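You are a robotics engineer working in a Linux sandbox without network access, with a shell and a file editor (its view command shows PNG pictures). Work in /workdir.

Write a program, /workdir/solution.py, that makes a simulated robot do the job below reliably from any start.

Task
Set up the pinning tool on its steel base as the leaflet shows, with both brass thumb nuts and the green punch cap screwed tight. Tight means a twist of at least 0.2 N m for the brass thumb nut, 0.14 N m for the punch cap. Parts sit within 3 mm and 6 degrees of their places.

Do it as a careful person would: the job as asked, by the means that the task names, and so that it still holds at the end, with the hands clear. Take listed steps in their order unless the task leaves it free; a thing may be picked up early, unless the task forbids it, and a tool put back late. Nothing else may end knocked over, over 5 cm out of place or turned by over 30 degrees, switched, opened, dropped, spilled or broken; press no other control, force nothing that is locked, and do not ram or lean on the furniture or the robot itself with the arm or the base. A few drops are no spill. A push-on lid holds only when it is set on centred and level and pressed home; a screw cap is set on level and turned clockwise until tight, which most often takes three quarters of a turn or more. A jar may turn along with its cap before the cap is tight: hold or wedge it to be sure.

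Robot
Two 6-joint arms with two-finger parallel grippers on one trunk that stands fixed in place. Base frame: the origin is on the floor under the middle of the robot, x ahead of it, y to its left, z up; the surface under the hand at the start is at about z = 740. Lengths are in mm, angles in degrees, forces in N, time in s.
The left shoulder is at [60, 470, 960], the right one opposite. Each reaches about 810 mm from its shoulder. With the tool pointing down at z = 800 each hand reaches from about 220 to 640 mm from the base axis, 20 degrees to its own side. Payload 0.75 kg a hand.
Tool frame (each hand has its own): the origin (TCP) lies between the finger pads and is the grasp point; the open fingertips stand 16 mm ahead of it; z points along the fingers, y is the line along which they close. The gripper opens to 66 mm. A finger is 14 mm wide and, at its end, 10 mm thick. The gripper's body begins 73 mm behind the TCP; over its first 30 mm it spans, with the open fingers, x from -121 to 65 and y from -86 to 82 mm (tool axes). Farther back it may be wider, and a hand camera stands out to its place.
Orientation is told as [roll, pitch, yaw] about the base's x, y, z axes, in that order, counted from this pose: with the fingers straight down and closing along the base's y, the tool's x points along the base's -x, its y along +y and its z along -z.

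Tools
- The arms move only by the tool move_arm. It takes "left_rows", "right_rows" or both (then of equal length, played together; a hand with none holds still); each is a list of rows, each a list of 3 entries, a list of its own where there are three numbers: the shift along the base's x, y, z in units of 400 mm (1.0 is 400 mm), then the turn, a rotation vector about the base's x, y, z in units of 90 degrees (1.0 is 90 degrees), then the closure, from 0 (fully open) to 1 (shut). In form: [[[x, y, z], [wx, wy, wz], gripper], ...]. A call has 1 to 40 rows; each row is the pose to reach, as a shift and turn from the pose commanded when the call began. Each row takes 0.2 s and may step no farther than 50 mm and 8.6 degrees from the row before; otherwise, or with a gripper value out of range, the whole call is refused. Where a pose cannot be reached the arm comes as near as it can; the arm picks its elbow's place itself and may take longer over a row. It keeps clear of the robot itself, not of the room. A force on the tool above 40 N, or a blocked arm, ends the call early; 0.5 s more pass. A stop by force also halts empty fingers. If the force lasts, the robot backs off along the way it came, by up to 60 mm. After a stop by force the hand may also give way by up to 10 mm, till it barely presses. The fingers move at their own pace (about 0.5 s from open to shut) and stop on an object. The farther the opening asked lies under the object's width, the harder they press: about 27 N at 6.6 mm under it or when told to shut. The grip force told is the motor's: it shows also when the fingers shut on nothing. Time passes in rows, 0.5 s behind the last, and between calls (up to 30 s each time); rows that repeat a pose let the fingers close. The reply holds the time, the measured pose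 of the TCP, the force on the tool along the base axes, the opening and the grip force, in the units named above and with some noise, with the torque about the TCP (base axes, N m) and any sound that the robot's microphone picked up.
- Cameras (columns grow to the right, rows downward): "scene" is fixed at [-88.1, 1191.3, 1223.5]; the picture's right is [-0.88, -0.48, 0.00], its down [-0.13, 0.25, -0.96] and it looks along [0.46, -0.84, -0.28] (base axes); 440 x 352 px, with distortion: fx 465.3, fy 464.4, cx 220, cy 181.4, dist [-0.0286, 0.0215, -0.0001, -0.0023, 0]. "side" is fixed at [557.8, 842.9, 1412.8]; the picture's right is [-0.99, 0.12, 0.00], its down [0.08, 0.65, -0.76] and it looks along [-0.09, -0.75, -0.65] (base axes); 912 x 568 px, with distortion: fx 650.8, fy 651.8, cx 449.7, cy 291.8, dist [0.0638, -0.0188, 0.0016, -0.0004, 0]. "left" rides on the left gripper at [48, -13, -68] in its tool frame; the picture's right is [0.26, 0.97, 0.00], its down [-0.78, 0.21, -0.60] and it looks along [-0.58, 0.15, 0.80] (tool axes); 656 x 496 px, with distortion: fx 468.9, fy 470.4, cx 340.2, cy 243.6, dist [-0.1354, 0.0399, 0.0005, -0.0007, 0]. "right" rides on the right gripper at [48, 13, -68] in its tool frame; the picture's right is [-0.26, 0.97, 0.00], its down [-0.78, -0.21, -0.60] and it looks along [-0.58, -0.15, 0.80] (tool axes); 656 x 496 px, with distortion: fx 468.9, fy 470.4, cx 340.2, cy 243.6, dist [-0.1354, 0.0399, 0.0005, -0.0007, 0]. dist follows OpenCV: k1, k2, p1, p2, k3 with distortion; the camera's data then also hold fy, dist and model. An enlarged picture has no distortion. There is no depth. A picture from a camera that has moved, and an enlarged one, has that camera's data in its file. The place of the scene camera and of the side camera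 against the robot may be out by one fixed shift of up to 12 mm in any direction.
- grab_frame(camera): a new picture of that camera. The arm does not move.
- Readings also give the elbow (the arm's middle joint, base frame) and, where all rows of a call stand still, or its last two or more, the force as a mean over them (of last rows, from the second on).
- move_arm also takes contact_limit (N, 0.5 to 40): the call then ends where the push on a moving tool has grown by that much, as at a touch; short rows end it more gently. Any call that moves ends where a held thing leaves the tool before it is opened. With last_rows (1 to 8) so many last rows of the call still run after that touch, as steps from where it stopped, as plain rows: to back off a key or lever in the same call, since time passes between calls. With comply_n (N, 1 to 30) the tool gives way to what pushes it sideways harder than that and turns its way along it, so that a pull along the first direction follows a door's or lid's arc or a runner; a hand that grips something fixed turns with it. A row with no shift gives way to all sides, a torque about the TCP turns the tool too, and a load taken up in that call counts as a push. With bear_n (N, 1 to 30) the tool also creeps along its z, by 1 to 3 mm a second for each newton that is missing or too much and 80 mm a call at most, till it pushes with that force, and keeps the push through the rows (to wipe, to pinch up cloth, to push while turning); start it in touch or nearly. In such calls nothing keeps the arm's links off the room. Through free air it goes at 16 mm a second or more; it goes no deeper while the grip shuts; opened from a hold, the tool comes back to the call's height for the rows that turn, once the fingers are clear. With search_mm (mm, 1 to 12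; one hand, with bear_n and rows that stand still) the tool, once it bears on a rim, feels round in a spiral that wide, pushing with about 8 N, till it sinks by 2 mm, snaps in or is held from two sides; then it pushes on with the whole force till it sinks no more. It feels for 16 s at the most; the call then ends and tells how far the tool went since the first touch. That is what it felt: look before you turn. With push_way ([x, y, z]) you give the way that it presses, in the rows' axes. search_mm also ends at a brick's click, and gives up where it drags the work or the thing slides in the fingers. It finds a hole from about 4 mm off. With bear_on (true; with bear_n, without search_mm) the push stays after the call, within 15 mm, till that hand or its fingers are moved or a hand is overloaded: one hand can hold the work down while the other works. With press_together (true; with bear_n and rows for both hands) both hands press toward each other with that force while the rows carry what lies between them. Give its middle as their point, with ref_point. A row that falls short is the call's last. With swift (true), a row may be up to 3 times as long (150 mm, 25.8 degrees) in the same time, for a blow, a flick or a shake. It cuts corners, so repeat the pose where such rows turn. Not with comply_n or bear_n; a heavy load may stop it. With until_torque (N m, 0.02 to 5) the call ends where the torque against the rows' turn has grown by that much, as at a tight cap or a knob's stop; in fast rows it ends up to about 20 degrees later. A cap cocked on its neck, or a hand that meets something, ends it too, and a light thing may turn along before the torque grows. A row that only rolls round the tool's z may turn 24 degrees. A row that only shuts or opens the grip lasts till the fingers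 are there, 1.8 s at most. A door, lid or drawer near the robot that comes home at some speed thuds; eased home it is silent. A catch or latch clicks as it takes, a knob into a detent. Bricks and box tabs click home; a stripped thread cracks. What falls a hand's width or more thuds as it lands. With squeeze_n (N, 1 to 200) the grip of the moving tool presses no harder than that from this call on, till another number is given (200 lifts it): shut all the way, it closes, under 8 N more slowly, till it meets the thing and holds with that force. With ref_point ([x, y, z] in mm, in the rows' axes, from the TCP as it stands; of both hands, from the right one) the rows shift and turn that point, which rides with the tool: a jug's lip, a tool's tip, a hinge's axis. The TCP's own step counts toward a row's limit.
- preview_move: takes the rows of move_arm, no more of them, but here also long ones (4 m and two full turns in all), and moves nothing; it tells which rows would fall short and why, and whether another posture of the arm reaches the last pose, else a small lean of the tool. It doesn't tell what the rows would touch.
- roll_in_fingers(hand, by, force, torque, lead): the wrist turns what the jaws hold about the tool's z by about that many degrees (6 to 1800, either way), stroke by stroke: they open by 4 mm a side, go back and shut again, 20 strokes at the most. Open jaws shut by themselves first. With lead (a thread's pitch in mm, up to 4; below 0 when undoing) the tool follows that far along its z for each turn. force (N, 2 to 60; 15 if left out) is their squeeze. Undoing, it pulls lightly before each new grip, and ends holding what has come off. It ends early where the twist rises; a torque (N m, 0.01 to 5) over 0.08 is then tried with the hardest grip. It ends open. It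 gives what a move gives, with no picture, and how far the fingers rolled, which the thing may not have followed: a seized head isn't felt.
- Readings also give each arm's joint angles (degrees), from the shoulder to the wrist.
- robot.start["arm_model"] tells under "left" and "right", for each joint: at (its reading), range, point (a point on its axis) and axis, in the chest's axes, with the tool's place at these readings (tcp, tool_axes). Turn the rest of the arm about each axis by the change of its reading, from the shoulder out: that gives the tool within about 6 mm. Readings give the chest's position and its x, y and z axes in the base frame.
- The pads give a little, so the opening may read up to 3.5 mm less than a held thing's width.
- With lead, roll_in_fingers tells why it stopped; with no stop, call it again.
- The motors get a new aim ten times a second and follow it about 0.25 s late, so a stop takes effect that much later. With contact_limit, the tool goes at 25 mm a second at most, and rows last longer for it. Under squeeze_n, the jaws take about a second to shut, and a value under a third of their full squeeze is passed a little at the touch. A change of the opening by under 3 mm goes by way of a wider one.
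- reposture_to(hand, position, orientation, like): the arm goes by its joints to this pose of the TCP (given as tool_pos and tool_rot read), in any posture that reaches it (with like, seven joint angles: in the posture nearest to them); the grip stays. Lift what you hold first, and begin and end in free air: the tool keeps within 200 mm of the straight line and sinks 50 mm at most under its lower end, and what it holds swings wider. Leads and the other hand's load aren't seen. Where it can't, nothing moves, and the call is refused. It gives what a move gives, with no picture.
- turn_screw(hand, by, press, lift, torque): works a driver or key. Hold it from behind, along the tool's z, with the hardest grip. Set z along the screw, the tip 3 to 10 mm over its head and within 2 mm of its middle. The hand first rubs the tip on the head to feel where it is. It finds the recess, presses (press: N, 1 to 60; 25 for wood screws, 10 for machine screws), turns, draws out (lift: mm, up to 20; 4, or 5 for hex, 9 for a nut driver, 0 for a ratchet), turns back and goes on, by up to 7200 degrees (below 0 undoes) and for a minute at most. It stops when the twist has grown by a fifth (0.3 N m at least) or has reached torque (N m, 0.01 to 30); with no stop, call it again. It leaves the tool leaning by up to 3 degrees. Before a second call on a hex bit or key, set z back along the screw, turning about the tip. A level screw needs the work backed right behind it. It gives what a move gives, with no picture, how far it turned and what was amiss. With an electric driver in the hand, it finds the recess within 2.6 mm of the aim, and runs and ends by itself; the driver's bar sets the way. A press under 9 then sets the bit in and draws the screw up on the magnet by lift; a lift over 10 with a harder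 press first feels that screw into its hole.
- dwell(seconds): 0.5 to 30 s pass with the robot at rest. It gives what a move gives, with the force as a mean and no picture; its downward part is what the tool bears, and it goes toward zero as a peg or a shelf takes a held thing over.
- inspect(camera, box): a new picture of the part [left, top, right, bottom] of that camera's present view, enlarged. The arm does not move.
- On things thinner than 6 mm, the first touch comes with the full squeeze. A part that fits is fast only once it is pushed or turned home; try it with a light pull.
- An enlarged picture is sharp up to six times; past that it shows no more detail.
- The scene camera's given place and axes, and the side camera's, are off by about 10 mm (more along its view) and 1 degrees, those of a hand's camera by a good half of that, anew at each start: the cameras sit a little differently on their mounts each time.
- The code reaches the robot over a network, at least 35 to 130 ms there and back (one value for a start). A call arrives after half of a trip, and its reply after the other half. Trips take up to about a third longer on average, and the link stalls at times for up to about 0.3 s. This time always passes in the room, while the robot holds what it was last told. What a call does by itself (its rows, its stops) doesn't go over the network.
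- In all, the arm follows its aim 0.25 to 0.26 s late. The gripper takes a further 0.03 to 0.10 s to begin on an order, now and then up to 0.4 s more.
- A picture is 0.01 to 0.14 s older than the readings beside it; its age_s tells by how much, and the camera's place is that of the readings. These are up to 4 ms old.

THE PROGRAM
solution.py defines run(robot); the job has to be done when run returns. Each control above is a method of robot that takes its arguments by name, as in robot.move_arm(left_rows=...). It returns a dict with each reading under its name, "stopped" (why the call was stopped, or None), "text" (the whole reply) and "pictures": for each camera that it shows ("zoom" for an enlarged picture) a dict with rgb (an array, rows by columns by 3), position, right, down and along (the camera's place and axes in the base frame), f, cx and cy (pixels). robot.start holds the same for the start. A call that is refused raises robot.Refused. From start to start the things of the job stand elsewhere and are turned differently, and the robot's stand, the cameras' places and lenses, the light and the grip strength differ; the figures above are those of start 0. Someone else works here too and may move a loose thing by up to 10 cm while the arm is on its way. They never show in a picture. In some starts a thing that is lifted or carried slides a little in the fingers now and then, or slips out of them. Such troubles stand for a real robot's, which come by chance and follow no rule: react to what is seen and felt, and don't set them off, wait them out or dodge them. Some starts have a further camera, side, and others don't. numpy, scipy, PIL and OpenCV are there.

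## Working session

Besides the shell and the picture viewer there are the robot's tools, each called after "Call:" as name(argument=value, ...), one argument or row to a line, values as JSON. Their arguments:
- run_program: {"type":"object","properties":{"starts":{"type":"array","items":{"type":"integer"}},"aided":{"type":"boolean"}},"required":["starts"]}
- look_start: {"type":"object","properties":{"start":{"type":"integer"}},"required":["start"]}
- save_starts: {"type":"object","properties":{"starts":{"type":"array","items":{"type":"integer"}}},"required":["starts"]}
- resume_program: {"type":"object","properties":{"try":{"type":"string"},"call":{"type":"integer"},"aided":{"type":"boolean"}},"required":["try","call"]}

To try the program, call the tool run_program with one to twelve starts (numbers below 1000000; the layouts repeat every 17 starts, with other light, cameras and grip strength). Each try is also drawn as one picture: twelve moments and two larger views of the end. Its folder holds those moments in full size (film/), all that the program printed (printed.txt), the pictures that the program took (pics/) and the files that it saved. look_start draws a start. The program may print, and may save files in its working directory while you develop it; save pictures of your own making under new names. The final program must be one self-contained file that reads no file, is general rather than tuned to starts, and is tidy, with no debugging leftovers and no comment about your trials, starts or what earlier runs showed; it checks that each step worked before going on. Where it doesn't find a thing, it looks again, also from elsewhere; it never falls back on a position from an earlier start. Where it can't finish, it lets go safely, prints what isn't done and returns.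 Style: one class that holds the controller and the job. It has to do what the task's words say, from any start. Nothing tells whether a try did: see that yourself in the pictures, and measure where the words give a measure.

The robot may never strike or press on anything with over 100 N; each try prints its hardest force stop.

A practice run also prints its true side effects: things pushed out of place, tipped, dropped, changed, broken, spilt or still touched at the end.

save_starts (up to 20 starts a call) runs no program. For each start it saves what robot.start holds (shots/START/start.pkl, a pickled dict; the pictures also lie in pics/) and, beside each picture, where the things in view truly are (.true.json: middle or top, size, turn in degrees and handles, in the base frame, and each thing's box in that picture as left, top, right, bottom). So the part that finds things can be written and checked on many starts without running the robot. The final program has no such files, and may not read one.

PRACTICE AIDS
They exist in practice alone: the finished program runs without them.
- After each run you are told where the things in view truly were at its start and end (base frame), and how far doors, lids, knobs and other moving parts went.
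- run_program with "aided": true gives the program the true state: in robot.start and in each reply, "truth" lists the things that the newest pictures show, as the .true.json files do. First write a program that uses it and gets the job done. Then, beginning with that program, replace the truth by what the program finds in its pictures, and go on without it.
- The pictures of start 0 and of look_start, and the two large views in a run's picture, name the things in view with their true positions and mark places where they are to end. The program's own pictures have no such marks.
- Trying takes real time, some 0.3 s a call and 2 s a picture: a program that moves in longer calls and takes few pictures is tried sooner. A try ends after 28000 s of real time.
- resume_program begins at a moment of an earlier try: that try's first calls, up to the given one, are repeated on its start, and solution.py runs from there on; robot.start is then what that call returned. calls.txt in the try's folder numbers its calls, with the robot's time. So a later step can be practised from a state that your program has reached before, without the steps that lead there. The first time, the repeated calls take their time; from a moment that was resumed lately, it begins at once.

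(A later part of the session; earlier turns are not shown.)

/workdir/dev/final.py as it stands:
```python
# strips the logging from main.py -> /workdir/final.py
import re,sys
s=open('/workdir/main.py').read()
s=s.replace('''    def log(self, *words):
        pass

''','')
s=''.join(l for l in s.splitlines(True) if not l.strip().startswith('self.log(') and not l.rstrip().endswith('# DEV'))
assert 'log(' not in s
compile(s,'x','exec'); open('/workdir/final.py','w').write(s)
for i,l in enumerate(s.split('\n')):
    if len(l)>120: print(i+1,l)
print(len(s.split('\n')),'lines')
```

```bash
cd /workdir; ls; wc -l src/*.py main.py final.py solution.py; cat dev/clut2.py
```

```text
__pycache__
dev
final.py
main.py
pics
runs
shots
solution.py
src
start0
v
   152 src/a_head.py
   171 src/b_shapes.py
   217 src/c_pictures.py
   319 src/d_job.py
   329 src/e_find.py
   232 src/f_move.py
   182 src/g_plan.py
   453 src/h_work.py
  2055 main.py
  1973 final.py
  1973 solution.py
  8056 total
from ck import *
import importlib.util
sp=importlib.util.spec_from_file_location('old','/tmp/main_old.py'); old=importlib.util.module_from_spec(sp); sp.loader.exec_module(old)
r=sys.argv[1]
n=int([l for l in open(f'/workdir/runs/{r}/log.txt') if 'CHECKPOINT survey' in l][0].split()[0])
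job=ck(r,n); V=grabs(job,r,0,n); t0=time.time(); job.map_clutter(V); dt=time.time()-t0
o=ck(r,n,old.PinningToolJob)
l0=job.of('leaflet')[0].pose.copy(); job.find_leaflet(V)
out=f'{r} {dt:.1f}s leaf {norm(job.of("leaflet")[0].pose[:3,3]-l0[:3,3]):.0f} spots'
for k in('bar','nest','pillar','nut'): out+=f' {len(o.free_spots(o.of(k)[0]))}>{len(job.free_spots(job.of(k)[0]))}'
for t,u in zip(job.things,o.things):
    if t.kind in GRIPS and t.pose is not None:
        a,b=job.picks(t,t.pose),o.picks(u,u.pose)
        if a and b and (abs(a[0].cost-b[0].cost)>.5 or norm((a[0].grip-b[0].grip).ravel())>.01): out+=f' | {t.name} {t.pose[:2,3].round()} {b[0].cost:.1f}>{a[0].cost:.1f}'
print(out)
```

```bash
cd /workdir; cat src/a_head.py src/b_shapes.py
```

```text
"""Sets up the pinning tool on its base, guided by the two hand cameras.

Known shapes are fitted to the edges in the pictures. One Kalman filter holds the pose of
every thing together with the errors of the joints and of the camera mounts. Each part is
picked up, measured in the fingers, brought over its place, felt in and checked.
Lengths are in mm; angles are in radians unless a name or a comment says degrees.
"""
from contextlib import contextmanager, suppress
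from itertools import product
from types import SimpleNamespace as Record

import cv2
import numpy as np

DEG = np.pi / 180
HANDS = ("left", "right")
X, Y, Z = np.eye(3)


def varied(record, **changes):
    return Record(**{**vars(record), **changes})


# ---------------------------------------------------------------- rigid motions


def rot(vector):
    return cv2.Rodrigues(np.array(vector, float))[0]


def unrot(matrix):
    return cv2.Rodrigues(np.ascontiguousarray(matrix))[0].ravel()


def pose(position=(0, 0, 0), turn=(0, 0, 0)):
    T = np.eye(4)
    T[:3, :3], T[:3, 3] = rot(turn), position
    return T


def spin(axis, degrees):
    return pose(turn=axis * degrees * DEG)


def twist(six):
    return pose(six[:3], six[3:])


def untwist(T):
    return np.r_[T[:3, 3], unrot(T[:3, :3])]


def inv(T):
    return np.linalg.inv(T)


def apply(T, points):
    return points @ np.swapaxes(T[..., :3, :3], -1, -2) + T[..., None, :3, 3]


def adjoint(T):
    R = T[:3, :3]
    return np.block([[R, np.cross(T[:3, 3], R.T).T], [np.zeros((3, 3)), R]])


def spread(shift, rise, tilt, turn):
    """Covariance of a pose: sideways, along z, tilt and turn about z (degrees)."""
    return np.diag(np.square([shift, shift, rise, tilt * DEG, tilt * DEG, turn * DEG]))


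def own_axes(T):
    """Turns a twist told along the world's axes into one along the pose's own."""
    return np.kron(np.eye(2), T[:3, :3].T)


def middle_of(form, T):
    return apply(T, form.middle[None])[0]


def raised(T, height):
    return pose(height * Z) @ T


def norm(vectors):
    return np.sqrt(np.einsum("...i,...i", vectors, vectors))


# ---------------------------------------------------------------- the arms

SHOULDER = {"left": np.array([60.0, 470.0, 960.0]), "right": np.array([60.0, -470.0, 960.0])}
UPPER_ARM, FOREARM, WRIST = np.array([59.55, 0, 300]), 300.0, 199.74
JOINT_AXES = (Z, Y, Y, Z, Y, Z)
JOINT_LOW = np.radians([-110, -60, 29, -100, 12, -170])
JOINT_HIGH = np.radians([110, 68.5, 165, 100, 121, 170])
JOINT_STOP = np.radians([174, 69.9, 177, 174, 125.5, 174.5])
SLACK = np.radians([0.28, 0.65, 0.45, 0.06, 0.06, 0.3])
SAG = np.array([0, 10, 5.3, 0, 1, 0])
STIFFNESS = np.array([250, 250, 227, 57, 57, 57]) * 1000.0
WANDER = 0.08 * DEG
OPEN = 66.0
DOWN = np.diag([-1.0, 1, -1, 1])


def chain(hand, q):
    """The tool's pose, and a point on and the direction of each joint's axis."""
    T, points, axes = pose(SHOULDER[hand]), [], []
    for angle, axis, link in zip(q, JOINT_AXES, (0 * Z, 0 * Z, UPPER_ARM, FOREARM * Z, 0 * Z, 0 * Z)):
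        T = T @ pose(link, axis * angle)
        points.append(T[:3, 3])
        axes.append(T[:3, :3] @ axis)
    return T @ pose(WRIST * Z), np.array(points), np.array(axes)


def forward(hand, q):
    return chain(hand, q)[0]


def inverse(hand, T):
    """Joint angles for one tool pose or a stack of them; out of reach gives a straight arm."""
    R = T[..., :3, :3]
    wrist = T[..., :3, 3] - WRIST * R[..., 2] - SHOULDER[hand]
    upper, kink = norm(UPPER_ARM), np.arctan2(UPPER_ARM[0], UPPER_ARM[2])
    waist = np.arctan2(wrist[..., 1], wrist[..., 0])
    bend = np.arccos(np.clip((norm(wrist) ** 2 - upper**2 - FOREARM**2) / (2 * upper * FOREARM), -1, 1))
    lean = np.arctan2(norm(wrist[..., :2]), wrist[..., 2])
    lean = lean - np.arctan2(FOREARM * np.sin(bend), upper + FOREARM * np.cos(bend))
    cw, sw, cp, sp = np.cos(waist), np.sin(waist), np.cos(lean + bend), np.sin(lean + bend)
    axes = np.array([[cw * cp, sw * cp, -sp], [-sw, cw, 0 * cw], [cw * sp, sw * sp, cp]])
    M = np.moveaxis(axes, (0, 1), (-2, -1)) @ R
    return np.stack([waist, lean - kink, bend + kink, np.arctan2(M[..., 1, 2], M[..., 0, 2]),
                     np.arccos(np.clip(M[..., 2, 2], -1, 1)), np.arctan2(M[..., 2, 1], -M[..., 2, 0])], -1)


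def within_limits(q, beyond=0):
    return ((q > JOINT_LOW - beyond) & (q < JOINT_HIGH + beyond)).all(-1)


def hand_balls(hand, opening):
    """The hand as balls (x, y, z, radius) in the tool's frame; the first twelve are the fingertips."""
    finger = ((10, 2.5, 5, 5), (4, 4, 5, 5), (-3, 6, 6, 6), (-13, 8, 10, 8), (-25, 11, 13, 10), (-40, 13, 17, 14),
              (-60, 13, 17, 16))
    return np.array([(a * x, b * (opening / 2 + y), z, r) for z, x, y, r in finger for a in (-1, 1) for b in (-1, 1)]
                    + [(x, y, -89, 18) for x in (-24, 17) for y in range(-70, 71, 28)]
                    + [(51, -13 if hand == "left" else 13, -85, 19), (-60, 0, -118, 30), (-95, 0, -118, 30)]
                    + [(0, 0, z, 40) for z in (-130, -165, -200)], float)


def pointing_down(position, yaw, lean=0):
    """Tool pose with the camera on the side opposite to the direction yaw (degrees)."""
    return pose(position) @ spin(Z, yaw) @ spin(Y, -lean) @ DOWN


# ---------------------------------------------------------------- shapes


def shape(boxes=(), turned=(), holes=(), lines=(), step=1.5):
    """Edges and solids of a thing.

    boxes: (x, y, length, width, bottom, top); turned: (x, y, [(radius, z), ...]) from the
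    bottom up; holes: (x, y, radius, z, 1 on top or -1 below); lines: polylines facing up.
    An edge point is (place, its stretch of the edge, the normals of its two faces).
    """
    edges, flanks, solids = [], [], []

    def line(a, b, first, second):
        count = max(2, round(norm(b - a) / step))
        edges.extend([*(a + (b - a) * (i + 0.5) / count), *((b - a) / count), *first, *second] for i in range(count))

    def circle(x, y, radius, z, first, second):
        count = max(16, round(2 * np.pi * radius / step))
        for angle in np.arange(count) * 2 * np.pi / count:
            out = np.array([np.cos(angle), np.sin(angle), 0])
            edges.append([*([x, y, z] + radius * out), *(np.cross(Z, out) * 2 * np.pi * radius / count),
                          *(first[0] * out + first[1] * Z), *(second[0] * out + second[1] * Z)])

    for x, y, length, width, bottom, top in boxes:
        middle, half = np.array([x, y, (bottom + top) / 2]), np.array([length, width, top - bottom]) / 2
        solids.append([0, *middle, *half])
        for along, u, v in ((X, Y, Z), (Y, Z, X), (Z, X, Y)):
            for a, b in ((u, v), (u, -v), (-u, v), (-u, -v)):
                line(middle + half * (a + b - along), middle + half * (a + b + along), a, b)
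    for x, y, profile in turned:
        points = np.array([(0, profile[0][1]), *profile, (0, profile[-1][1])], float)
        runs = np.diff(points, axis=0)
        normals = np.c_[runs[:, 1], -runs[:, 0]] / norm(runs)[:, None]
        for i in range(1, len(runs)):
            circle(x, y, *points[i], normals[i - 1], normals[i])
            if runs[i, 1] > 0:
                radius, count = min(points[i:i + 2, 0]), max(1, round(runs[i, 1] / step))
                solids.append([1, x, y, points[i:i + 2, 1].mean(), radius, radius, runs[i, 1] / 2])
                flanks.extend([x, y, *(points[i] + runs[i] * (k + 0.5) / count), *(runs[i] / count)]
                              for k in range(count))
    for x, y, radius, z, up in holes:
        circle(x, y, radius, z, (0, up), (0, up))
    for polyline in lines:
        for a, b in zip(polyline, polyline[1:]):
            line(np.array(a, float), np.array(b, float), Z, Z)
    edges, solids = np.array(edges), np.array(solids)
    low, high = edges[:, :3].min(0), edges[:, :3].max(0)
    return Record(edges=edges, flanks=np.reshape(flanks, (-1, 6)), solids=solids, round=not boxes,
                  middle=(low + high) / 2, size=high - low, radius=norm(edges[:, :3] - (low + high) / 2).max())


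def both_sides(x, *rest):
    return [(-x, *rest), (x, *rest)]


def through(holes, thickness):
    return [(*hole, z, up) for hole in holes for z, up in ((0, -1), (thickness, 1))]


SHAPES = {
    "base": shape([(0, 0, 176, 92, 0, 20), *both_sides(75, -22, 14, 24, 20, 32)],
                  both_sides(56, -22, [(3.9, 20), (3.9, 54.3), (2.9, 56)])
                  + both_sides(22, -18, [(4, 20), (4, 27.7), (2.2, 29.7)]),
                  both_sides(68, 22, 7.2, 20, 1), step=3),
    "rack": shape([(0, 0, 180, 48, 0, 6), (0, 0, 156, 32, 6, 26)], holes=[(0, 0, 4.5, 26, 1)], step=3),
    "leaflet": shape([(0, 163, 420, 326, -110, 0)], step=50),
    "nest": shape([(0, 0, 84, 58, 0, 12)], holes=through([*both_sides(22, -15, 5.2), (0, 17, 9.2)], 12), step=2),
    "bush": shape(turned=[(0, 0, [(7, 0), (8, 1), (8, 23), (7, 24)])], holes=through([(0, 0, 2.85)], 24)),
    "clamp": shape([(0, 0, 44, 20, 0, 9)], holes=through([(0, 0, 5.4)], 9)),
    "nut": shape(turned=[(0, 0, [(8, 0), (8, 5.5), (13.7, 5.5), (13.7, 13.6), (12.9, 15)])],
                 holes=through([(0, 0, 4.4)], 15)),
    "pillar": shape(turned=[(0, 0, [(4.9, 0), (6, 1.6), (6, 83.4), (4.9, 85)])]),
    "spring": shape(turned=[(0, 0, [(10.9, 0), (10.9, 40)])], holes=through([(0, 0, 6.75)], 40)),
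    "bar": shape([(0, 0, 164, 44, 0, 14)], [(0, -8, [(11, 14), (11, 23), (10, 24)])],
                 through(both_sides(68, 0, 7), 14) + [(0, -8, 5.3, 24, 1)],
                 [[(23, 0.7, 14), (42.7, 0.7, 14), (34, -17.4, 14), (23, 0.7, 14)]], step=2.5),
    "punch": shape(turned=[(0, 0, [(1.8, 0), (1.8, 4.9), (3.95, 7.8), (3.95, 34), (7.4, 34), (7.4, 44)])]),
    "cap": shape(turned=[(0, 0, [(15.55, 0), (15.3, 21.8), (13.85, 23.4), (7, 23.4), (7, 33.9), (5.9, 35)])]),
}
# The robot's deck and the feet of its arms, with the room that it keeps round them.
BODY = Record(pose=np.eye(4), holder=None, form=shape(
    [(35, 0, 306, 1300, 700, 848)], [(60, y, [(116, 848), (116, 913)]) for y in (-470, 470)], step=200))


def finger_corners(width, side):
    """The four corners at a finger's tip and the four 38 mm behind them, in the tool's frame."""
    sections = ((16.1, 8.3, -1.85, -0.07, 1.52), (-22, 15.2, -16.3, 4.08, 19.53))
    return np.array([[(x, side * (width / 2 + y), z)
                      for x, y in ((front, inner), (front, outer), (back, outer), (back, inner))]
                     for z, front, back, inner, outer in sections])


def finger_outline(width, hand):
    """The fingers' outline as their own camera sees it, in the form of a shape."""
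    rows = []
    for side in (-1, 1):
        tip, root = finger_corners(width, side)
        lines = [(tip[1], root[1], 20), (tip[0], tip[1], 2)]
        if width > 45 or (side > 0) == (hand == "left"):
            lines += [(tip[3], root[3], 20), (tip[0], tip[3], 6)]
        rows += [[*(a + (b - a) * (i + 0.5) / count), *((b - a) / count), *X, *X]
                 for a, b, count in lines for i in range(count)]
    return Record(edges=np.array(rows), flanks=np.zeros((0, 6)), solids=np.zeros((0, 7)), middle=0 * Z)


def behind_fingers(width, eye, points, margin=0.8):
    """Which of the points (tool frame) the fingers hide from the eye."""
    covered = np.zeros(len(points), bool)
    for side in (-1, 1):
        root = np.array([[(x, side * (width / 2 + y), z) for x, y in ((r, inner), (r, 60), (-r, 60), (-r, inner))]
                         for z, r, inner in ((-22, 16, 4.2), (-50, 24, 7))])
        for tip, base in (finger_corners(width, side), root):
            normals = np.vstack([np.cross(base - tip, np.roll(base, 1, 0) - base), Z, Z])
            anchors = np.vstack([tip, tip[0], base[0]])
            outward = np.sign(((anchors - (tip + base).mean(0) / 2) * normals).sum(1))
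            normals *= (outward / norm(normals))[:, None]
            gap, rate = ((anchors - eye) * normals).sum(1) + margin, (points - eye) @ normals.T + 1e-9
            enter = np.where(rate < 0, gap / rate, 0).max(1)
            covered |= enter < np.minimum(np.where(rate > 0, gap / rate, 1).min(1), 1)
    return covered


def hidden(solids, eye, points, margin=-0.25):
    """Which of the points the boxes and upright cylinders hide from the eye."""
    ray = (points - eye)[:, None] + 1e-9
    start, half, is_round = eye - solids[:, 1:4], solids[:, 4:] + margin, solids[:, 0] > 0
    a, b = (-half - start) / ray, (half - start) / ray
    near, far = np.minimum(a, b), np.maximum(a, b)
    square, cross = (ray[..., :2] ** 2).sum(-1), (ray[..., :2] * start[:, :2]).sum(-1)
    root = np.sqrt(np.maximum(cross**2 - square * ((start[:, :2] ** 2).sum(1) - half[:, 0] ** 2), 0))
    enter = np.maximum(near[..., 2], np.where(is_round, (-cross - root) / square, near[..., :2].max(-1)))
    leave = np.minimum(far[..., 2], np.where(is_round, (root - cross) / square, far[..., :2].min(-1)))
    return ((enter < leave) & (leave > 0) & (enter < 1)).any(1)


def distance(solids, points):
    """Signed distance from each point to the nearest of the solids."""
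    nearest = np.inf
    for is_round, *middle, length, width, height in solids:
        x, y, z = np.moveaxis(np.abs(points - middle), -1, 0)
        beyond = np.array([np.hypot(x, y) - length, z - height] if is_round else [x - length, y - width, z - height])
        outside = np.sqrt(np.square(np.maximum(beyond, 0)).sum(0))
        nearest = np.minimum(nearest, outside + np.minimum(beyond.max(0), 0))
    return nearest


def part_balls(form):
    """A part as balls (x, y, z, radius): its edges, thinned out."""
    points = np.vstack([form.edges[:, :3], form.flanks[:, [0, 1, 3]]])
    points = points[np.unique(np.round(points / 12), axis=0, return_index=True)[1]]
    return np.c_[points, np.full(len(points), 3.0)]


def outline(form, eye):
    """Points of the edges and of the silhouette seen from the eye, and their stretches; blunt edges count less."""
    edges = form.edges
    sight = (eye - edges[:, :3]) / norm(eye - edges[:, :3])[:, None]
    faces = np.array([(sight * edges[:, 6:9]).sum(1), (sight * edges[:, 9:]).sum(1)]) > 0.03
    faint = faces.all(0) & (np.abs((edges[:, 6:9] * edges[:, 9:]).sum(1) - 0.74) < 0.24)
    edges = np.c_[edges[:, :3], edges[:, 3:6] * np.where(faint, 0.3, 1)[:, None]][faces.any(0)]
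    x, y, radius, z, widen, rise = form.flanks.T
    cosine = (radius + widen / rise * (eye[2] - z)) / (np.hypot(eye[0] - x, eye[1] - y) + 1e-9)
    for side in (-1, 1):
        angle = np.arctan2(eye[1] - y, eye[0] - x) + side * np.arccos(np.clip(cosine, -1, 1))
        c, s = np.cos(angle), np.sin(angle)
        flank = np.c_[x + radius * c, y + radius * s, z, widen * c, widen * s, rise]
        edges = np.vstack([edges, flank[np.abs(cosine) < 0.95]])
    edges = edges[~hidden(form.solids, eye, edges[:, :3])]
    return edges[:, :3], edges[:, 3:]
```

```bash
cd /workdir; cat src/c_pictures.py src/d_job.py
```

```text
# ---------------------------------------------------------------- pictures

GOOD_FIT = 0.5


def camera_pose(picture):
    left, _, right = np.linalg.svd(np.array([picture["right"], picture["down"], picture["along"]], float).T)
    T = pose(picture["position"])
    T[:3, :3] = left @ right
    return T


def edge_field(rgb):
    """The colour structure tensor, scaled by the local brightness; differences of hue count double."""
    image = cv2.GaussianBlur(cv2.transform(rgb.astype(np.float32), 2 * np.eye(3) - 1 / 3), (0, 0), 0.8)
    gx, gy = cv2.Scharr(image, -1, 1, 0) / 32, cv2.Scharr(image, -1, 0, 1) / 32
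    total = np.ones((1, 3), np.float32)
    scale = (cv2.GaussianBlur(cv2.transform(image, total / 3), (0, 0), 8) + 40) ** -2
    return cv2.merge([cv2.transform(product, total) * scale for product in (gx * gx, gx * gy, gy * gy)])


def project(view, points):
    plane = points[..., :2] / np.maximum(points[..., 2:], 1.0)
    a, b = plane[..., 0], plane[..., 1]
    k1, k2, p1, p2 = view.dist[:4]
    r2 = np.minimum(a * a + b * b, 2.0)
    gain = 1 + k1 * r2 + k2 * r2 * r2
    bent = [a * gain + 2 * p1 * a * b + p2 * (r2 + 2 * a * a), b * gain + p1 * (r2 + 2 * b * b) + 2 * p2 * a * b]
    return np.stack(bent, -1) * view.focal + view.centre


def rays(view, pixels):
    points = np.c_[(pixels - view.centre) / view.focal, np.ones(len(pixels))]
    for _ in range(6):
        points[:, :2] += (pixels - project(view, points)) / view.focal
    return points


def in_picture(view, pixels, border=3):
    return ((pixels > border) & (pixels < view.size - 1 - border)).all(-1)


def edge_strength(view, pixels, normals, interpolation=cv2.INTER_CUBIC):
    """Contrast across the given normals at pixels of the form (edge point, sample, 2)."""
    field = cv2.remap(view.field, pixels.astype(np.float32), None, interpolation)
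    a, b = normals[..., :1], normals[..., 1:]
    across = field[..., 0] * a * a + 2 * field[..., 1] * a * b + field[..., 2] * b * b
    return np.sqrt(np.maximum(3 * across - 2 * (field[..., 0] + field[..., 2]), 0))


def nearby_edges(view, pixels, normals, reach):
    """Offsets and qualities of the four strongest edges along each normal."""
    steps = np.arange(-reach - 1, reach + 1.01, 0.5)
    strength = edge_strength(view, pixels[:, None] + steps[:, None] * normals[:, None], normals)
    before, middle, after = strength[:, :-2], strength[:, 1:-1], strength[:, 2:]
    peaks = np.where((middle > before) & (middle >= after), middle, 0)
    best = np.argsort(-peaks, 1)[:, :4]
    before, peaks, after = (np.take_along_axis(array, best, 1) for array in (before, peaks, after))
    fine = 0.25 * (before - after) / np.minimum(before - 2 * peaks + after, -1e-9) * (peaks > 0)
    return steps[1:-1][best] + fine, np.clip((peaks - 0.012) / 0.05, 0, 1)


def on_rim(mask, pixels, normals, offsets, quality):
    """The qualities again, but where one of the edges is the rim of the mask, the others count less."""
    sides = [cv2.remap(mask, np.float32(pixels[:, None] + (offsets + step)[..., None] * normals[:, None]), None,
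                       cv2.INTER_LINEAR) for step in (-2.5, 2.5)]
    rim = np.abs(sides[0] - sides[1]) * quality
    return quality * (1 - 0.9 * (rim.max(1, keepdims=True) - rim))


def trace(view, form, C, covered):
    """The outline of a shape at the camera-frame pose C, as far as the picture can show it."""
    points, stretches = outline(form, inv(C)[:3, 3])
    seen = apply(C, points)
    pixels = project(view, seen)
    tangents = project(view, apply(C, points + stretches)) - pixels
    lengths = norm(tangents) + 1e-9
    keep = in_picture(view, pixels) & (seen[:, 2] > 20)
    keep[keep] = ~covered(seen[keep])
    normals = np.c_[tangents[:, 1], -tangents[:, 0]] / lengths[:, None]
    return Record(points=points[keep], pixels=pixels[keep], normals=normals[keep], lengths=lengths[keep],
                  share=keep.sum() / max(len(keep), 1))


def pixel_rates(view, C, line):
    """How far each outline point moves along its normal for a twist of the shape."""
    seen = apply(C, line.points)
    rates = np.stack([((project(view, seen + 0.05 * axis) - line.pixels) * line.normals).sum(1) / 0.05
                      for axis in C[:3, :3].T], 1)
    return np.c_[rates, np.cross(line.points, rates)]


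def coarse_offsets(view, line, rates, covariance, window):
    """Searches shifts and the two next likeliest deformations for the best lie of an outline."""
    values, vectors = np.linalg.eigh(covariance)
    modes = rates @ vectors * np.sqrt(np.maximum(values, 0))
    modes -= line.normals @ np.linalg.lstsq(line.normals, modes, rcond=None)[0]
    modes, sizes, _ = np.linalg.svd(modes / np.sqrt(len(modes)), full_matrices=False)
    modes *= np.sqrt(len(modes))
    amounts = [np.linspace(-2.2, 2.2, 2 * min(int(size / 1.5), 5) + 1) * size * (size > 1.5) for size in sizes[:2]]
    steps = np.arange(-window, window + 1, max(2, window / 22))
    shifts = np.stack(np.meshgrid(steps, steps), -1).reshape(-1, 2)
    every = slice(None, None, len(modes) // 70 + 1)
    soft = Record(field=cv2.GaussianBlur(view.field, (0, 0), 1.8) * 2) if window > 25 else view
    best = (-1, None)
    for bend in (a * modes[:, 0] + b * modes[:, 1] for a in amounts[0] for b in amounts[1]):
        pixels = (line.pixels + bend[:, None] * line.normals)[every, None] + shifts
        strength = np.minimum(edge_strength(soft, pixels, line.normals[every], cv2.INTER_LINEAR) / 0.07, 1)
        support = np.average(strength, 0, line.lengths[every]) - 0.05 * norm(shifts) / window
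        if support.max() > best[0]:
            best = (support.max(), bend + line.normals @ shifts[support.argmax()])
    return best[1]


def fit(view, form, expected, covariance, covered):
    """Fits a shape to the edges near its expected camera-frame pose; None if it is out of sight."""
    C, line = expected, trace(view, form, expected, covered)
    if len(line.points) < 12:
        return None
    rates = pixel_rates(view, C, line)
    reach = np.clip(2.5 * np.sqrt(np.percentile(((rates @ covariance) * rates).sum(1), 80)), 3, 80)
    if reach > 8:
        wanted = coarse_offsets(view, line, rates, covariance, reach)
        C = C @ twist(np.linalg.solve(covariance @ rates.T @ rates + np.eye(6), covariance @ rates.T @ wanted))
        reach = np.clip(np.ptp(line.pixels, axis=0).max() / 12, 4, min(reach, 16))
    for reach in np.geomspace(reach, 2, 2 + int(reach > 4) + int(reach > 8)):
        line = trace(view, form, C, covered)
        if len(line.points) < 12:
            return None
        offsets, quality = nearby_edges(view, line.pixels, line.normals, reach)
        if form is SHAPES["spring"]:
            quality = on_rim(view.colours["coils"], line.pixels, line.normals, offsets, quality)
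        rates, moved, step = pixel_rates(view, C, line), untwist(inv(expected) @ C), np.zeros(6)
        for scale in np.geomspace(reach * 0.6, max(reach * 0.25, 0.6), 6):
            miss = offsets - (rates @ step)[:, None]
            belief = quality * np.exp(-0.5 * (miss / scale) ** 2)
            belief /= belief.sum(1, keepdims=True) + 0.25
            # Errors of neighbouring edge points are alike: 10 pixels of edge count as one reading.
            weighted = rates.T * np.minimum(line.lengths / 10, 1) / scale**2
            information = (weighted * belief.sum(1)) @ rates
            pull = weighted @ (belief * offsets).sum(1) + information @ moved
            step = np.linalg.solve(covariance @ information + np.eye(6), covariance @ pull) - moved
        C = C @ twist(step)
    support = (quality * np.exp(-0.5 * (miss / 0.9) ** 2)).max(1)
    return Record(pose=C, score=np.average(support, weights=line.lengths), share=line.share, line=line,
                  length=line.lengths.sum(), information=information, pull=pull)


def edge_pixels(view):
    """The crests of the picture's edges, and a neighbour along the edge for each."""
    xx, xy, yy = cv2.split(view.field)
    strength = np.sqrt(np.hypot(xx - yy, 2 * xy))
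    rows, columns = np.nonzero(strength[2:-2, 2:-2] > 0.028)
    rows, columns = rows + 2, columns + 2
    angle = 0.5 * np.arctan2(2 * xy[rows, columns], (xx - yy)[rows, columns])
    du, dv = np.round(np.cos(angle)).astype(int), np.round(np.sin(angle)).astype(int)
    crest = strength[rows, columns] > np.maximum(strength[rows + dv, columns + du], strength[rows - dv, columns - du])
    pixels = np.c_[columns, rows][crest].astype(float)
    return pixels, pixels + np.c_[-np.sin(angle), np.cos(angle)][crest]


HUES = {"orange": (-15, 27), "yellow": (27, 75), "green": (75, 165), "mat": (165, 208), "blue": (208, 255)}


def colour_masks(rgb):
    hue, saturation, value = cv2.split(cv2.cvtColor(cv2.blur(rgb, (2, 2)).astype(np.float32), cv2.COLOR_RGB2HSV))
    hue = (hue + 15) % 360 - 15
    vivid = (saturation > 0.24) & (saturation * value > 11)
    masks = {name: vivid & (hue >= low) & (hue < high) for name, (low, high) in HUES.items()}
    masks["grey"], masks["brass"] = ~vivid, vivid & (hue > 15) & (hue < 140)
    patches = cv2.morphologyEx(np.uint8(~masks["mat"]), cv2.MORPH_OPEN, np.ones((5, 5)))
    _, labels, boxes, _ = cv2.connectedComponentsWithStats(patches)
    masks["island"] = (boxes[:, 2:4].max(1) < 140)[labels]
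    masks["coils"] = cv2.morphologyEx(np.float32(masks["yellow"]), cv2.MORPH_CLOSE, np.ones((7, 7)))
    return masks


def vote(form, rest, edges, count):
    """The likeliest table poses of a shape with their tallies, by letting edges vote for place and turn."""
    if len(edges.foot) < 10:
        return []
    points, stretches = outline(form, apply(inv(rest), np.array([[1.0, 2, 3000]]))[0])
    points, stretches = apply(rest, points), stretches @ rest[:3, :3].T
    rise = stretches[:, 2] / (norm(stretches[:, :2]) + 1e-9)
    gentle = np.flatnonzero(np.abs(rise) < 0.75)
    points, stretches, rise = (array[gentle[::len(gentle) // 70 + 1]] for array in (points, stretches, rise))
    cell = np.clip(form.radius / 18, 2.5, 5)
    turns = 1 if form.round and abs(rest[2, 2]) > 0.9 else int(np.clip(form.radius * 1.5, 36, 72))
    # Each edge spans a plane with the camera; two turns of the shape lay a given stretch into that plane.
    swing = np.arccos(np.clip(-edges.steep[:, None] * rise, -1, 1))
    angles = edges.angle[:, None] - np.arctan2(stretches[:, 1], stretches[:, 0]) + np.array([swing, -swing])
    arm = (points[:, 0] + 1j * points[:, 1]) * np.exp(1j * angles)
    centres = edges.foot[:, None] + edges.slope[:, None] * points[:, 2:] - np.stack([arm.real, arm.imag], -1)
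    low = edges.foot.min(0) - 30
    size = ((edges.foot.max(0) + 30 - low) / cell).astype(int) + 1
    outward = (points[:, :2] - points[:, :2].mean(0)) / np.ptp(points[:, :2], axis=0)
    sides = np.round(np.arctan2(outward[:, 1], outward[:, 0]) * 2 / np.pi) % 4
    index = np.clip(np.round((centres - low) / cell).astype(int), 0, size - 1)
    flat = (np.round(angles / (2 * np.pi) * turns).astype(int) % turns * size[0] + index[..., 0]) * size[1]
    flat, tally = flat + index[..., 1], np.zeros((turns, *size), np.float32)
    # The four sides of the shape are counted apart, so that one long line cannot outvote a whole outline.
    for side in (sides == number for number in np.unique(sides)):
        votes = np.zeros((turns, *size), np.float32)
        np.add.at(votes.ravel(), flat[..., side].ravel(), np.float32(1 / side.sum()))
        for layer in votes:
            cv2.GaussianBlur(layer, (3, 3), 0, layer)
        for k in range(turns):
            tally[k] += np.sqrt(np.sqrt(2 * votes[k] + votes[k - 1] + votes[(k + 1) % turns]))
    found = []
    for _ in range(count):
        k, i, j = np.unravel_index(tally.argmax(), tally.shape)
        found.append((tally.max(), pose([*(low + cell * np.array([i, j])), 0]) @ spin(Z, 360 * k / turns) @ rest))
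        near = round(max(8, form.radius / 4) / cell)
        tally[np.arange(k - 3, k + 4) % turns, max(i - near, 0):i + near + 1, max(j - near, 0):j + near + 1] = 0
    return found


# ---------------------------------------------------------------- what the parts are and where they go

KINDS = {"leaflet": (1, "grey"), "rack": (1, "blue"), "base": (1, "grey"), "nest": (1, "orange"),
         "bush": (1, "brass"), "clamp": (2, "grey"), "nut": (2, "brass"), "pillar": (2, "grey"),
         "spring": (2, "yellow"), "bar": (1, "grey"), "punch": (1, "grey"), "cap": (1, "green")}
LANDMARKS = ("base", "rack", "bar", "nest")
SMALL_PARTS = ("spring", "cap", "nut", "bush", "clamp", "punch")
# Dull parts show only this share of the edges that others do.
FAINT = {"punch": 0.88, "cap": 0.9}
# Polished parts mirror the mat, and show only this share of their own colour.
MIRRORING = {"pillar": 0.4}
UPRIGHT = np.eye(4)


def tipped(kind, axis, degrees):
    """The pose in which a part, tipped by this angle, rests on the table with its middle over the origin."""
    form, T = SHAPES[kind], spin(axis, degrees)
    return pose([*-apply(T, form.middle[None])[0, :2], -apply(T, form.edges[:, :3])[:, 2].min()]) @ T


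# How a thing can rest on the table; the first way is the one in which it is laid out.
RESTS = {kind: [UPRIGHT] for kind in KINDS}
RESTS.update({kind: [tipped(kind, axis, degrees) for degrees in angles] for kind, axis, angles in (
    ("bush", Y, (0, 90)), ("clamp", X, (0, 90)), ("nut", Y, (0, 90, 180, 44)), ("pillar", Y, (90, 0)),
    ("spring", Y, (0, 90)), ("punch", Y, (82.2, 180)), ("cap", Y, (0, 90)))})
# How a fallen part can also lean on something or stand in a hole.
PROPPED = {kind: [tipped(kind, Y, degrees) for degrees in angles]
           for kind, angles in (("pillar", (72, 55)), ("punch", (0, 58, 112)), ("spring", (64,)), ("bush", (62,)))}
REVERSIBLE = ("bush", "pillar", "spring")

# Ways to hold a part: the point held, the closing axis (None: any across a round part), the
# width there, how far the fingertips go below that point, and a penalty.
GRIPS = {
    "nest": [((x, 0, 7), Y, 58, 5, abs(x) / 4) for x in (0, -24, 24)],
    "bush": [((0, 0, 19.5), None, 16, 5.5, 0), ((0, 0, 12), None, 16, 3, 4), ((0, 0, 12), Z, 24, 3, 4)],
    "clamp": [((0, 0, 5.5), Y, 20, 4, 0), ((0, 0, 5.5), X, 44, 4, 1)],
    "nut": [((0, 0, 9.5), None, 27.6, 6.5, 0)],
    "pillar": [((0, 0, 62), None, 12, 14, 0), ((0, 0, 76), None, 12, 8, 4)],
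    "spring": [((0, 0, 29), None, 21.8, 12, 0), ((0, 0, 33), None, 21.8, 4, 4)],
    "bar": [((0, 0, 8), Y, 44, 6, 0), ((0, -8, 20), None, 20, 4.5, 35)],
    "punch": [((0, 0, 40), None, 14.8, 6, 0)],
    "cap": [((0, 0, 14), None, 31.6, 9, 0)],
}
SPARE_GRIPS = {
    "nest": [((x, 0, 7), Y, 58, 5, 12) for x in (-35, 35)],
    "clamp": [((x, 0, 5.5), Y, 20, 4, 8) for x in (-15, 15)] + [((x, 0, 4.5), Z, 9, 6, 8) for x in (-14, 14)],
    "pillar": [((0, 0, z), None, 12, 4, 8) for z in (42.5, 52, 81)],
    "spring": [((0, 0, 20), None, 21.8, 3, 8), ((0, 0, 20), Z, 40, 3, 10)],
    "bar": [((x, 0, 8), Y, 44, 6, 14) for x in (-25, 25)],
    "punch": [((0, 0, z), None, 7.9, 3, 8) for z in (14, 24)] + [((0, 0, 22), Z, 44, 3, 12)],
    "cap": [((0, 0, 30), None, 14.4, 3, 8)],
}
LEANS = np.arange(-44, 53, 4)
PAD = np.array([(x, 0, z) for x in np.linspace(-6, 8, 8) for z in np.linspace(-10, 16, 27)])
STANDOFF, RELEASE = 50, 9
SYMMETRIES = {kind: np.array([spin(Z, yaw) for yaw in range(0, 360, 15 if form.round else 360)])
              for kind, form in SHAPES.items()}
SYMMETRIES["clamp"] = np.array([UPRIGHT, spin(Z, 180)])

# The leaflet's steps: the kind of part, what it sits on and its place there, how far above that
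# place it meets each pin or hole, and how far above it the part is let go.
STEPS = [Record(kind=kind, support=support, place=(x, y, z), entries=entries, release=release)
         for kind, support, xs, y, z, entries, release in (
             ("nest", "base", [0], -3, 20, [9.7], 0),
             ("bush", "nest", [0], 17, 0, [12], 0),
             ("clamp", "base", [-56, 56], -22, 32, [24], 0),
             ("nut", "base", [-56, 56], -22, 41, [15], 7),
             ("pillar", "base", [-68, 68], 22, 5, [15], 0),
             ("spring", "base", [-68, 68], 22, 20, [70], 0),
             ("bar", "base", [0], 22, 60, [30], 0),
             ("punch", "bar", [0], -8, -10, [34], 7),
             ("cap", "bar", [0], -8, 14, [20, 10], 4.5))
         for x in xs]
SCREWS = {"nut": Record(point=(0, 0, 13.5), dip=6, width=27.6, opening=43, tight=0.2),
          "cap": Record(point=(0, 0, 17), dip=9, width=31.6, opening=47, tight=0.14)}
PATIENCE = 8
# Sideways offsets of the successive tries at feeling a part in.
FEELS = [pose(reach * rot(angle * DEG * Z) @ X) for reach, angle in (
    (0, 0), (0, 0), (1.6, 0), (1.6, 120), (1.6, 240), (2.6, 60), (2.6, 180), (2.6, 300))]

# Hand poses for looking over the table: x, y toward the arm's own side, z, yaw and lean in degrees.
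SURVEYS = [[(330, 560, 970, -85, 0), (570, 580, 965, -85, 0), (480, 400, 970, -5, 0), (520, 280, 955, -150, 0),
            (420, 330, 960, -85, 0), (430, 160, 965, -20, -5), (350, 120, 960, -75, 0)],
           [(330, 480, 965, 0, -10), (560, 500, 955, -20, 5), (560, 420, 955, -120, 0), (400, 560, 960, -120, 0),
            (280, 300, 965, 0, -12), (520, 200, 955, -70, 5), (280, 110, 965, -10, -12), (400, 250, 955, 80, 0)]]
# The cells, 4 mm wide, of the map of the table.
GROUND = np.mgrid[200:1000:4, -560:700:4]
PARK = (300, 540, 1020, 0, 0)


class PinningToolJob:
    """Controller for both arms, the estimate of the scene, and the steps of the leaflet."""

    def __init__(self, robot):
        self.robot = robot
        self.troubles = (RuntimeError, ValueError, robot.Refused)
        self.table, self.clutter = 740.0, np.zeros(GROUND[0].shape)
        self.arms, self.views, self.guesses, self.planned = {}, [], [], []
        for index, hand in enumerate(HANDS):
            tool = self.tool_reading(robot.start, hand)
            mount = inv(tool) @ camera_pose(robot.start["pictures"][hand])
            q = inverse(hand, tool)
            self.arms[hand] = Record(q=q, aim=q, command=q, q_seen=q, bias=np.zeros(6),
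                                     closure=0.0, width=OPEN, told_mount=mount, mount=mount, offset=np.zeros(6),
                                     wander=np.zeros(6), slot=1 + 18 * index, held=None, parked=False,
                                     synced=False, angles=robot.start[hand + "_joint angles"], force=np.zeros(3),
                                     mishaps=[])
        self.things = [Record(name=f"{kind} {number + 1}" if count > 1 else kind, kind=kind, form=SHAPES[kind],
                              pose=None, holder=None, placed=None, score=0, doubted=False,
                              whereabouts=np.array([430, 0, self.table]))
                       for kind, (count, _) in KINDS.items() for number in range(count)]
        for index, thing in enumerate(self.things):
            thing.slot = slice(37 + 6 * index, 43 + 6 * index)
        self.reset_covariance()

    def of(self, kind):
        return [thing for thing in self.things if thing.kind == kind]

    def known(self):
        return [thing for thing in self.things if thing.pose is not None]

    def log(self, *words):
        pass

    # ------------------------------------------------------------ the estimate

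    def reset_covariance(self):
        """State: table height; per arm joint offsets, their wander and the camera mount; all things."""
        arm = np.r_[np.radians([1.5, 1.2, 1.2, 3, 2, 2]), [WANDER] * 6, [0.4] * 3, [0.15 * DEG] * 3]
        self.covariance = np.diag(np.r_[0.5, arm, arm, np.zeros(6 * len(self.things))] ** 2)
        for thing in self.known():
            if thing.kind != "pillar":
                self.set_down(thing, thing.pose, spread(30, 0.1, 0.1, 5))

    def derive(self, thing, T, rates, covariance):
        """Gives a thing a new pose, whose error follows the state by these rates and has a part of its own."""
        change = np.eye(len(self.covariance))
        change[thing.slot] = rates
        thing.pose, self.covariance = T, change @ self.covariance @ change.T
        self.covariance[thing.slot, thing.slot] += covariance

    def set_down(self, thing, T, covariance, support=None):
        """Sets a thing on the table or on a support, with an uncertainty told along the world's axes."""
        own, rates = own_axes(T), np.zeros((6, len(self.covariance)))
        if support is None:
            rates[:, 0] = own[:, 2]
        else:
            rates[:, support.slot] = adjoint(inv(T) @ support.pose)
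        self.derive(thing, T, rates, own @ covariance @ own.T)
        if thing.kind == "rack":
            for pillar, x in zip(self.of("pillar"), (-58, 58)):
                self.set_down(pillar, T @ pose([x, 0, 6]), spread(0.3, 0.2, 0.6, 1), thing)

    def jog(self):
        """Work on the tool may have shifted the base, the bar or a single part a little, with what is on it."""
        fitted = [thing for thing in self.things if thing.placed]
        groups = [(thing, [], spread(0.2, 0.2, 0.5, 0.4)) for thing in fitted]
        groups += [(self.of("base")[0], fitted, spread(0.6, 0, 0, 0.3))]
        groups += [(bar, [thing for thing in fitted if thing.placed.support == "bar"], spread(0.6, 0.2, 0, 0.3))
                   for bar in self.of("bar") if bar.placed]
        for carrier, riders, covariance in groups:
            rates = np.zeros((len(self.covariance), 6))
            for thing in (carrier, *riders):
                rates[thing.slot] = adjoint(inv(thing.pose) @ carrier.pose)
            self.covariance += rates @ covariance @ rates.T

    def tool(self, hand, q=None):
        """Where the tool truly is at these joint readings."""
        arm = self.arms[hand]
        return forward(hand, (arm.q if q is None else q) + arm.offset + arm.wander)

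    def joints_for(self, hand, T):
        """The joint readings at which the tool truly has this pose."""
        return inverse(hand, T) - self.arms[hand].offset - self.arms[hand].wander

    def place_of(self, thing):
        return self.tool(thing.holder) @ thing.pose if thing.holder else thing.pose

    def on_tool(self, hand, q, frame):
        """The pose of a frame that rides with the tool, and how its error depends on the state."""
        arm = self.arms[hand]
        tool, points, axes = chain(hand, q + arm.offset + arm.wander)
        joints = adjoint(inv(tool @ frame)) @ np.c_[np.cross(points, axes), axes].T
        rates = np.zeros((6, len(self.covariance)))
        rates[:, arm.slot:arm.slot + 12] = np.c_[joints, joints]
        return tool @ frame, rates

    def camera(self, view):
        arm = self.arms[view.hand]
        T, rates = self.on_tool(view.hand, view.q, arm.mount)
        rates[:, arm.slot + 12:arm.slot + 18] = np.eye(6)
        return T, rates

    def correct(self, rates, result):
        """Kalman update with the information that a fit has gained."""
        shared = self.covariance @ rates.T
        gain = shared @ inv(np.eye(6) + result.information @ rates @ shared)
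        change = gain @ result.pull
        self.covariance -= gain @ result.information @ shared.T
        self.covariance = (self.covariance + self.covariance.T) / 2
        self.table += change[0]
        for arm in self.arms.values():
            offset, wander, mount = change[arm.slot:arm.slot + 18].reshape(3, 6)
            arm.offset, arm.wander, arm.mount = arm.offset + offset, arm.wander + wander, arm.mount @ twist(mount)
        for thing in self.known():
            thing.pose = thing.pose @ twist(change[thing.slot])

    def let_wander(self, hand, q):
        """Part of the joints' error is new after a change of posture."""
        arm = self.arms[hand]
        kept = 0.95 * np.exp(-norm(q - arm.q_seen) / (30 * DEG))
        part = slice(arm.slot + 6, arm.slot + 12)
        self.covariance[part] *= kept
        self.covariance[:, part] *= kept
        self.covariance[part, part] += (1 - kept**2) * WANDER**2 * np.eye(6)
        arm.wander, arm.q_seen = arm.wander * kept, q

    # ------------------------------------------------------------ seeing

    def make_view(self, hand, picture):
        arm = self.arms[hand]
        return Record(hand=hand, width=arm.width, q=inverse(hand, camera_pose(picture) @ inv(arm.told_mount)),
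                      field=edge_field(picture["rgb"]), colours=colour_masks(picture["rgb"]),
                      size=np.array(picture["rgb"].shape[1::-1]),
                      focal=np.array([picture["f"], picture.get("fy", picture["f"])]),
                      centre=np.array([picture["cx"], picture["cy"]]), dist=picture.get("dist", np.zeros(5)))

    def take_view(self, hand):
        view = self.make_view(hand, self.robot.grab_frame(camera=hand)["pictures"][hand])
        self.arms[hand].q = view.q
        return view

    def cover(self, view, apart=(), margin=0.5):
        """A test of which camera-frame points lie behind the fingers or behind other things."""
        mount, camera = self.arms[view.hand].mount, self.camera(view)[0]
        others = [(thing.form, inv(thing.pose) @ (mount if thing.holder else camera)) for thing in self.known()
                  if all(thing is not other for other in apart) and thing.holder in (None, view.hand)]

        def covered(points):
            result = behind_fingers(view.width, mount[:3, 3], apply(mount, points), margin + 0.3)
            for form, T in others:
                local, eye = apply(T, points), T[:3, 3]
                near = norm(np.cross(local - eye, form.middle - eye)) < (form.radius + 4) * norm(local - eye)
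                if near.any():
                    result[near] |= hidden(form.solids, eye, local[near], margin)
            return result
        return covered

    def expect(self, view, thing):
        """A thing's pose in the camera's frame, and how its error depends on the state."""
        arm = self.arms[view.hand]
        camera, rates = self.camera(view)
        if thing.holder:
            camera, rates[:, arm.slot:arm.slot + 12] = arm.mount, 0
        C = inv(camera) @ thing.pose
        rates = -adjoint(inv(C)) @ rates
        rates[:, thing.slot] += np.eye(6)
        return C, rates

    def sight(self, view, thing, C, covariance, enough=400):
        """The fit of a thing's shape, or None if too little of it can be in view."""
        middle = middle_of(thing.form, C)
        if (np.abs(middle[:2]) > middle[2] * np.array([0.9, 0.65]) + 1.4 * thing.form.radius).any():
            return None
        result = fit(view, thing.form, C, covariance, self.cover(view, [thing]))
        if result is None or result.length < 60 or (result.share < 0.3 and result.length < enough):
            return None
        result.score /= FAINT.get(thing.kind, 1)
        return result

    def track(self, view, thing, doubts=()):
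        """Refines a thing's pose in a view; a doubt (a shift, a wider spread) is taken up if the fit gains by it."""
        C, rates = self.expect(view, thing)
        covariance = rates @ self.covariance @ rates.T
        best = plain = self.sight(view, thing, C, covariance, 150)
        taken = (np.zeros(6), 0)
        settled = not plain or (plain.score > 0.77 and thing.placed and thing.form.round)
        for shift, doubt in () if settled else doubts:
            result = self.sight(view, thing, C @ twist(shift), covariance + doubt)
            needed = max(GOOD_FIT, plain.score + 0.07, best.score + 0.03)
            if result and result.score > needed and result.share > 0.6 * plain.share:
                self.log("doubt", thing.name, best and best.score, result.score, untwist(inv(C) @ result.pose) * [1, 1, 1, 57, 57, 57])
                best, taken = result, (shift, doubt)
        thing.score = best.score if best else 0
        if thing.score > GOOD_FIT:
            thing.pose = thing.pose @ twist(taken[0])
            self.covariance[thing.slot, thing.slot] += taken[1]
            self.correct(rates, best)
            thing.doubted = False
        elif best and best.score < 0.3 and (best.share > 0.6 and best.length > 120 or best.length > 600):
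            self.log("doubted", thing.name, best.score, best.share, best.length)
            thing.doubted = True

    def absorb(self, view, doubts=None):
        """Refines the estimate with every known thing in the view; doubts are given by name."""
        self.let_wander(view.hand, view.q)
        for thing in sorted(self.known(), key=lambda thing: (not thing.holder, -thing.form.radius)):
            thing.score = 0
            if thing.kind != "leaflet" and thing.holder in (None, view.hand):
                self.track(view, thing, (doubts or {}).get(thing.name, ()))

    def calibrate_mount(self, views):
        """Finds how a camera sits on its hand from the outline of the fingers."""
        arm = self.arms[views[0].hand]
        doubt = adjoint(arm.told_mount) @ spread(5.5, 5.5, 0.6, 0.6) @ adjoint(arm.told_mount).T
        best = (0, arm.told_mount)
        for first in range(len(views)):
            C, covariance, scores = inv(arm.told_mount), doubt, []
            for view in views[first:] + views[:first]:
                result = fit(view, finger_outline(view.width, view.hand), C, covariance,
                             lambda points: np.zeros(len(points), bool))
                scores.append(result.score if result else 0)
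                if scores[-1] > 0.6:
                    C, covariance = result.pose, inv(inv(covariance) + 0.2 * result.information)
            best = max(best, (np.mean(scores), inv(C)), key=lambda entry: entry[0])
            if min(scores) > 0.75:
                break
        arm.mount = best[1]
        self.log("mount", best[0])
```

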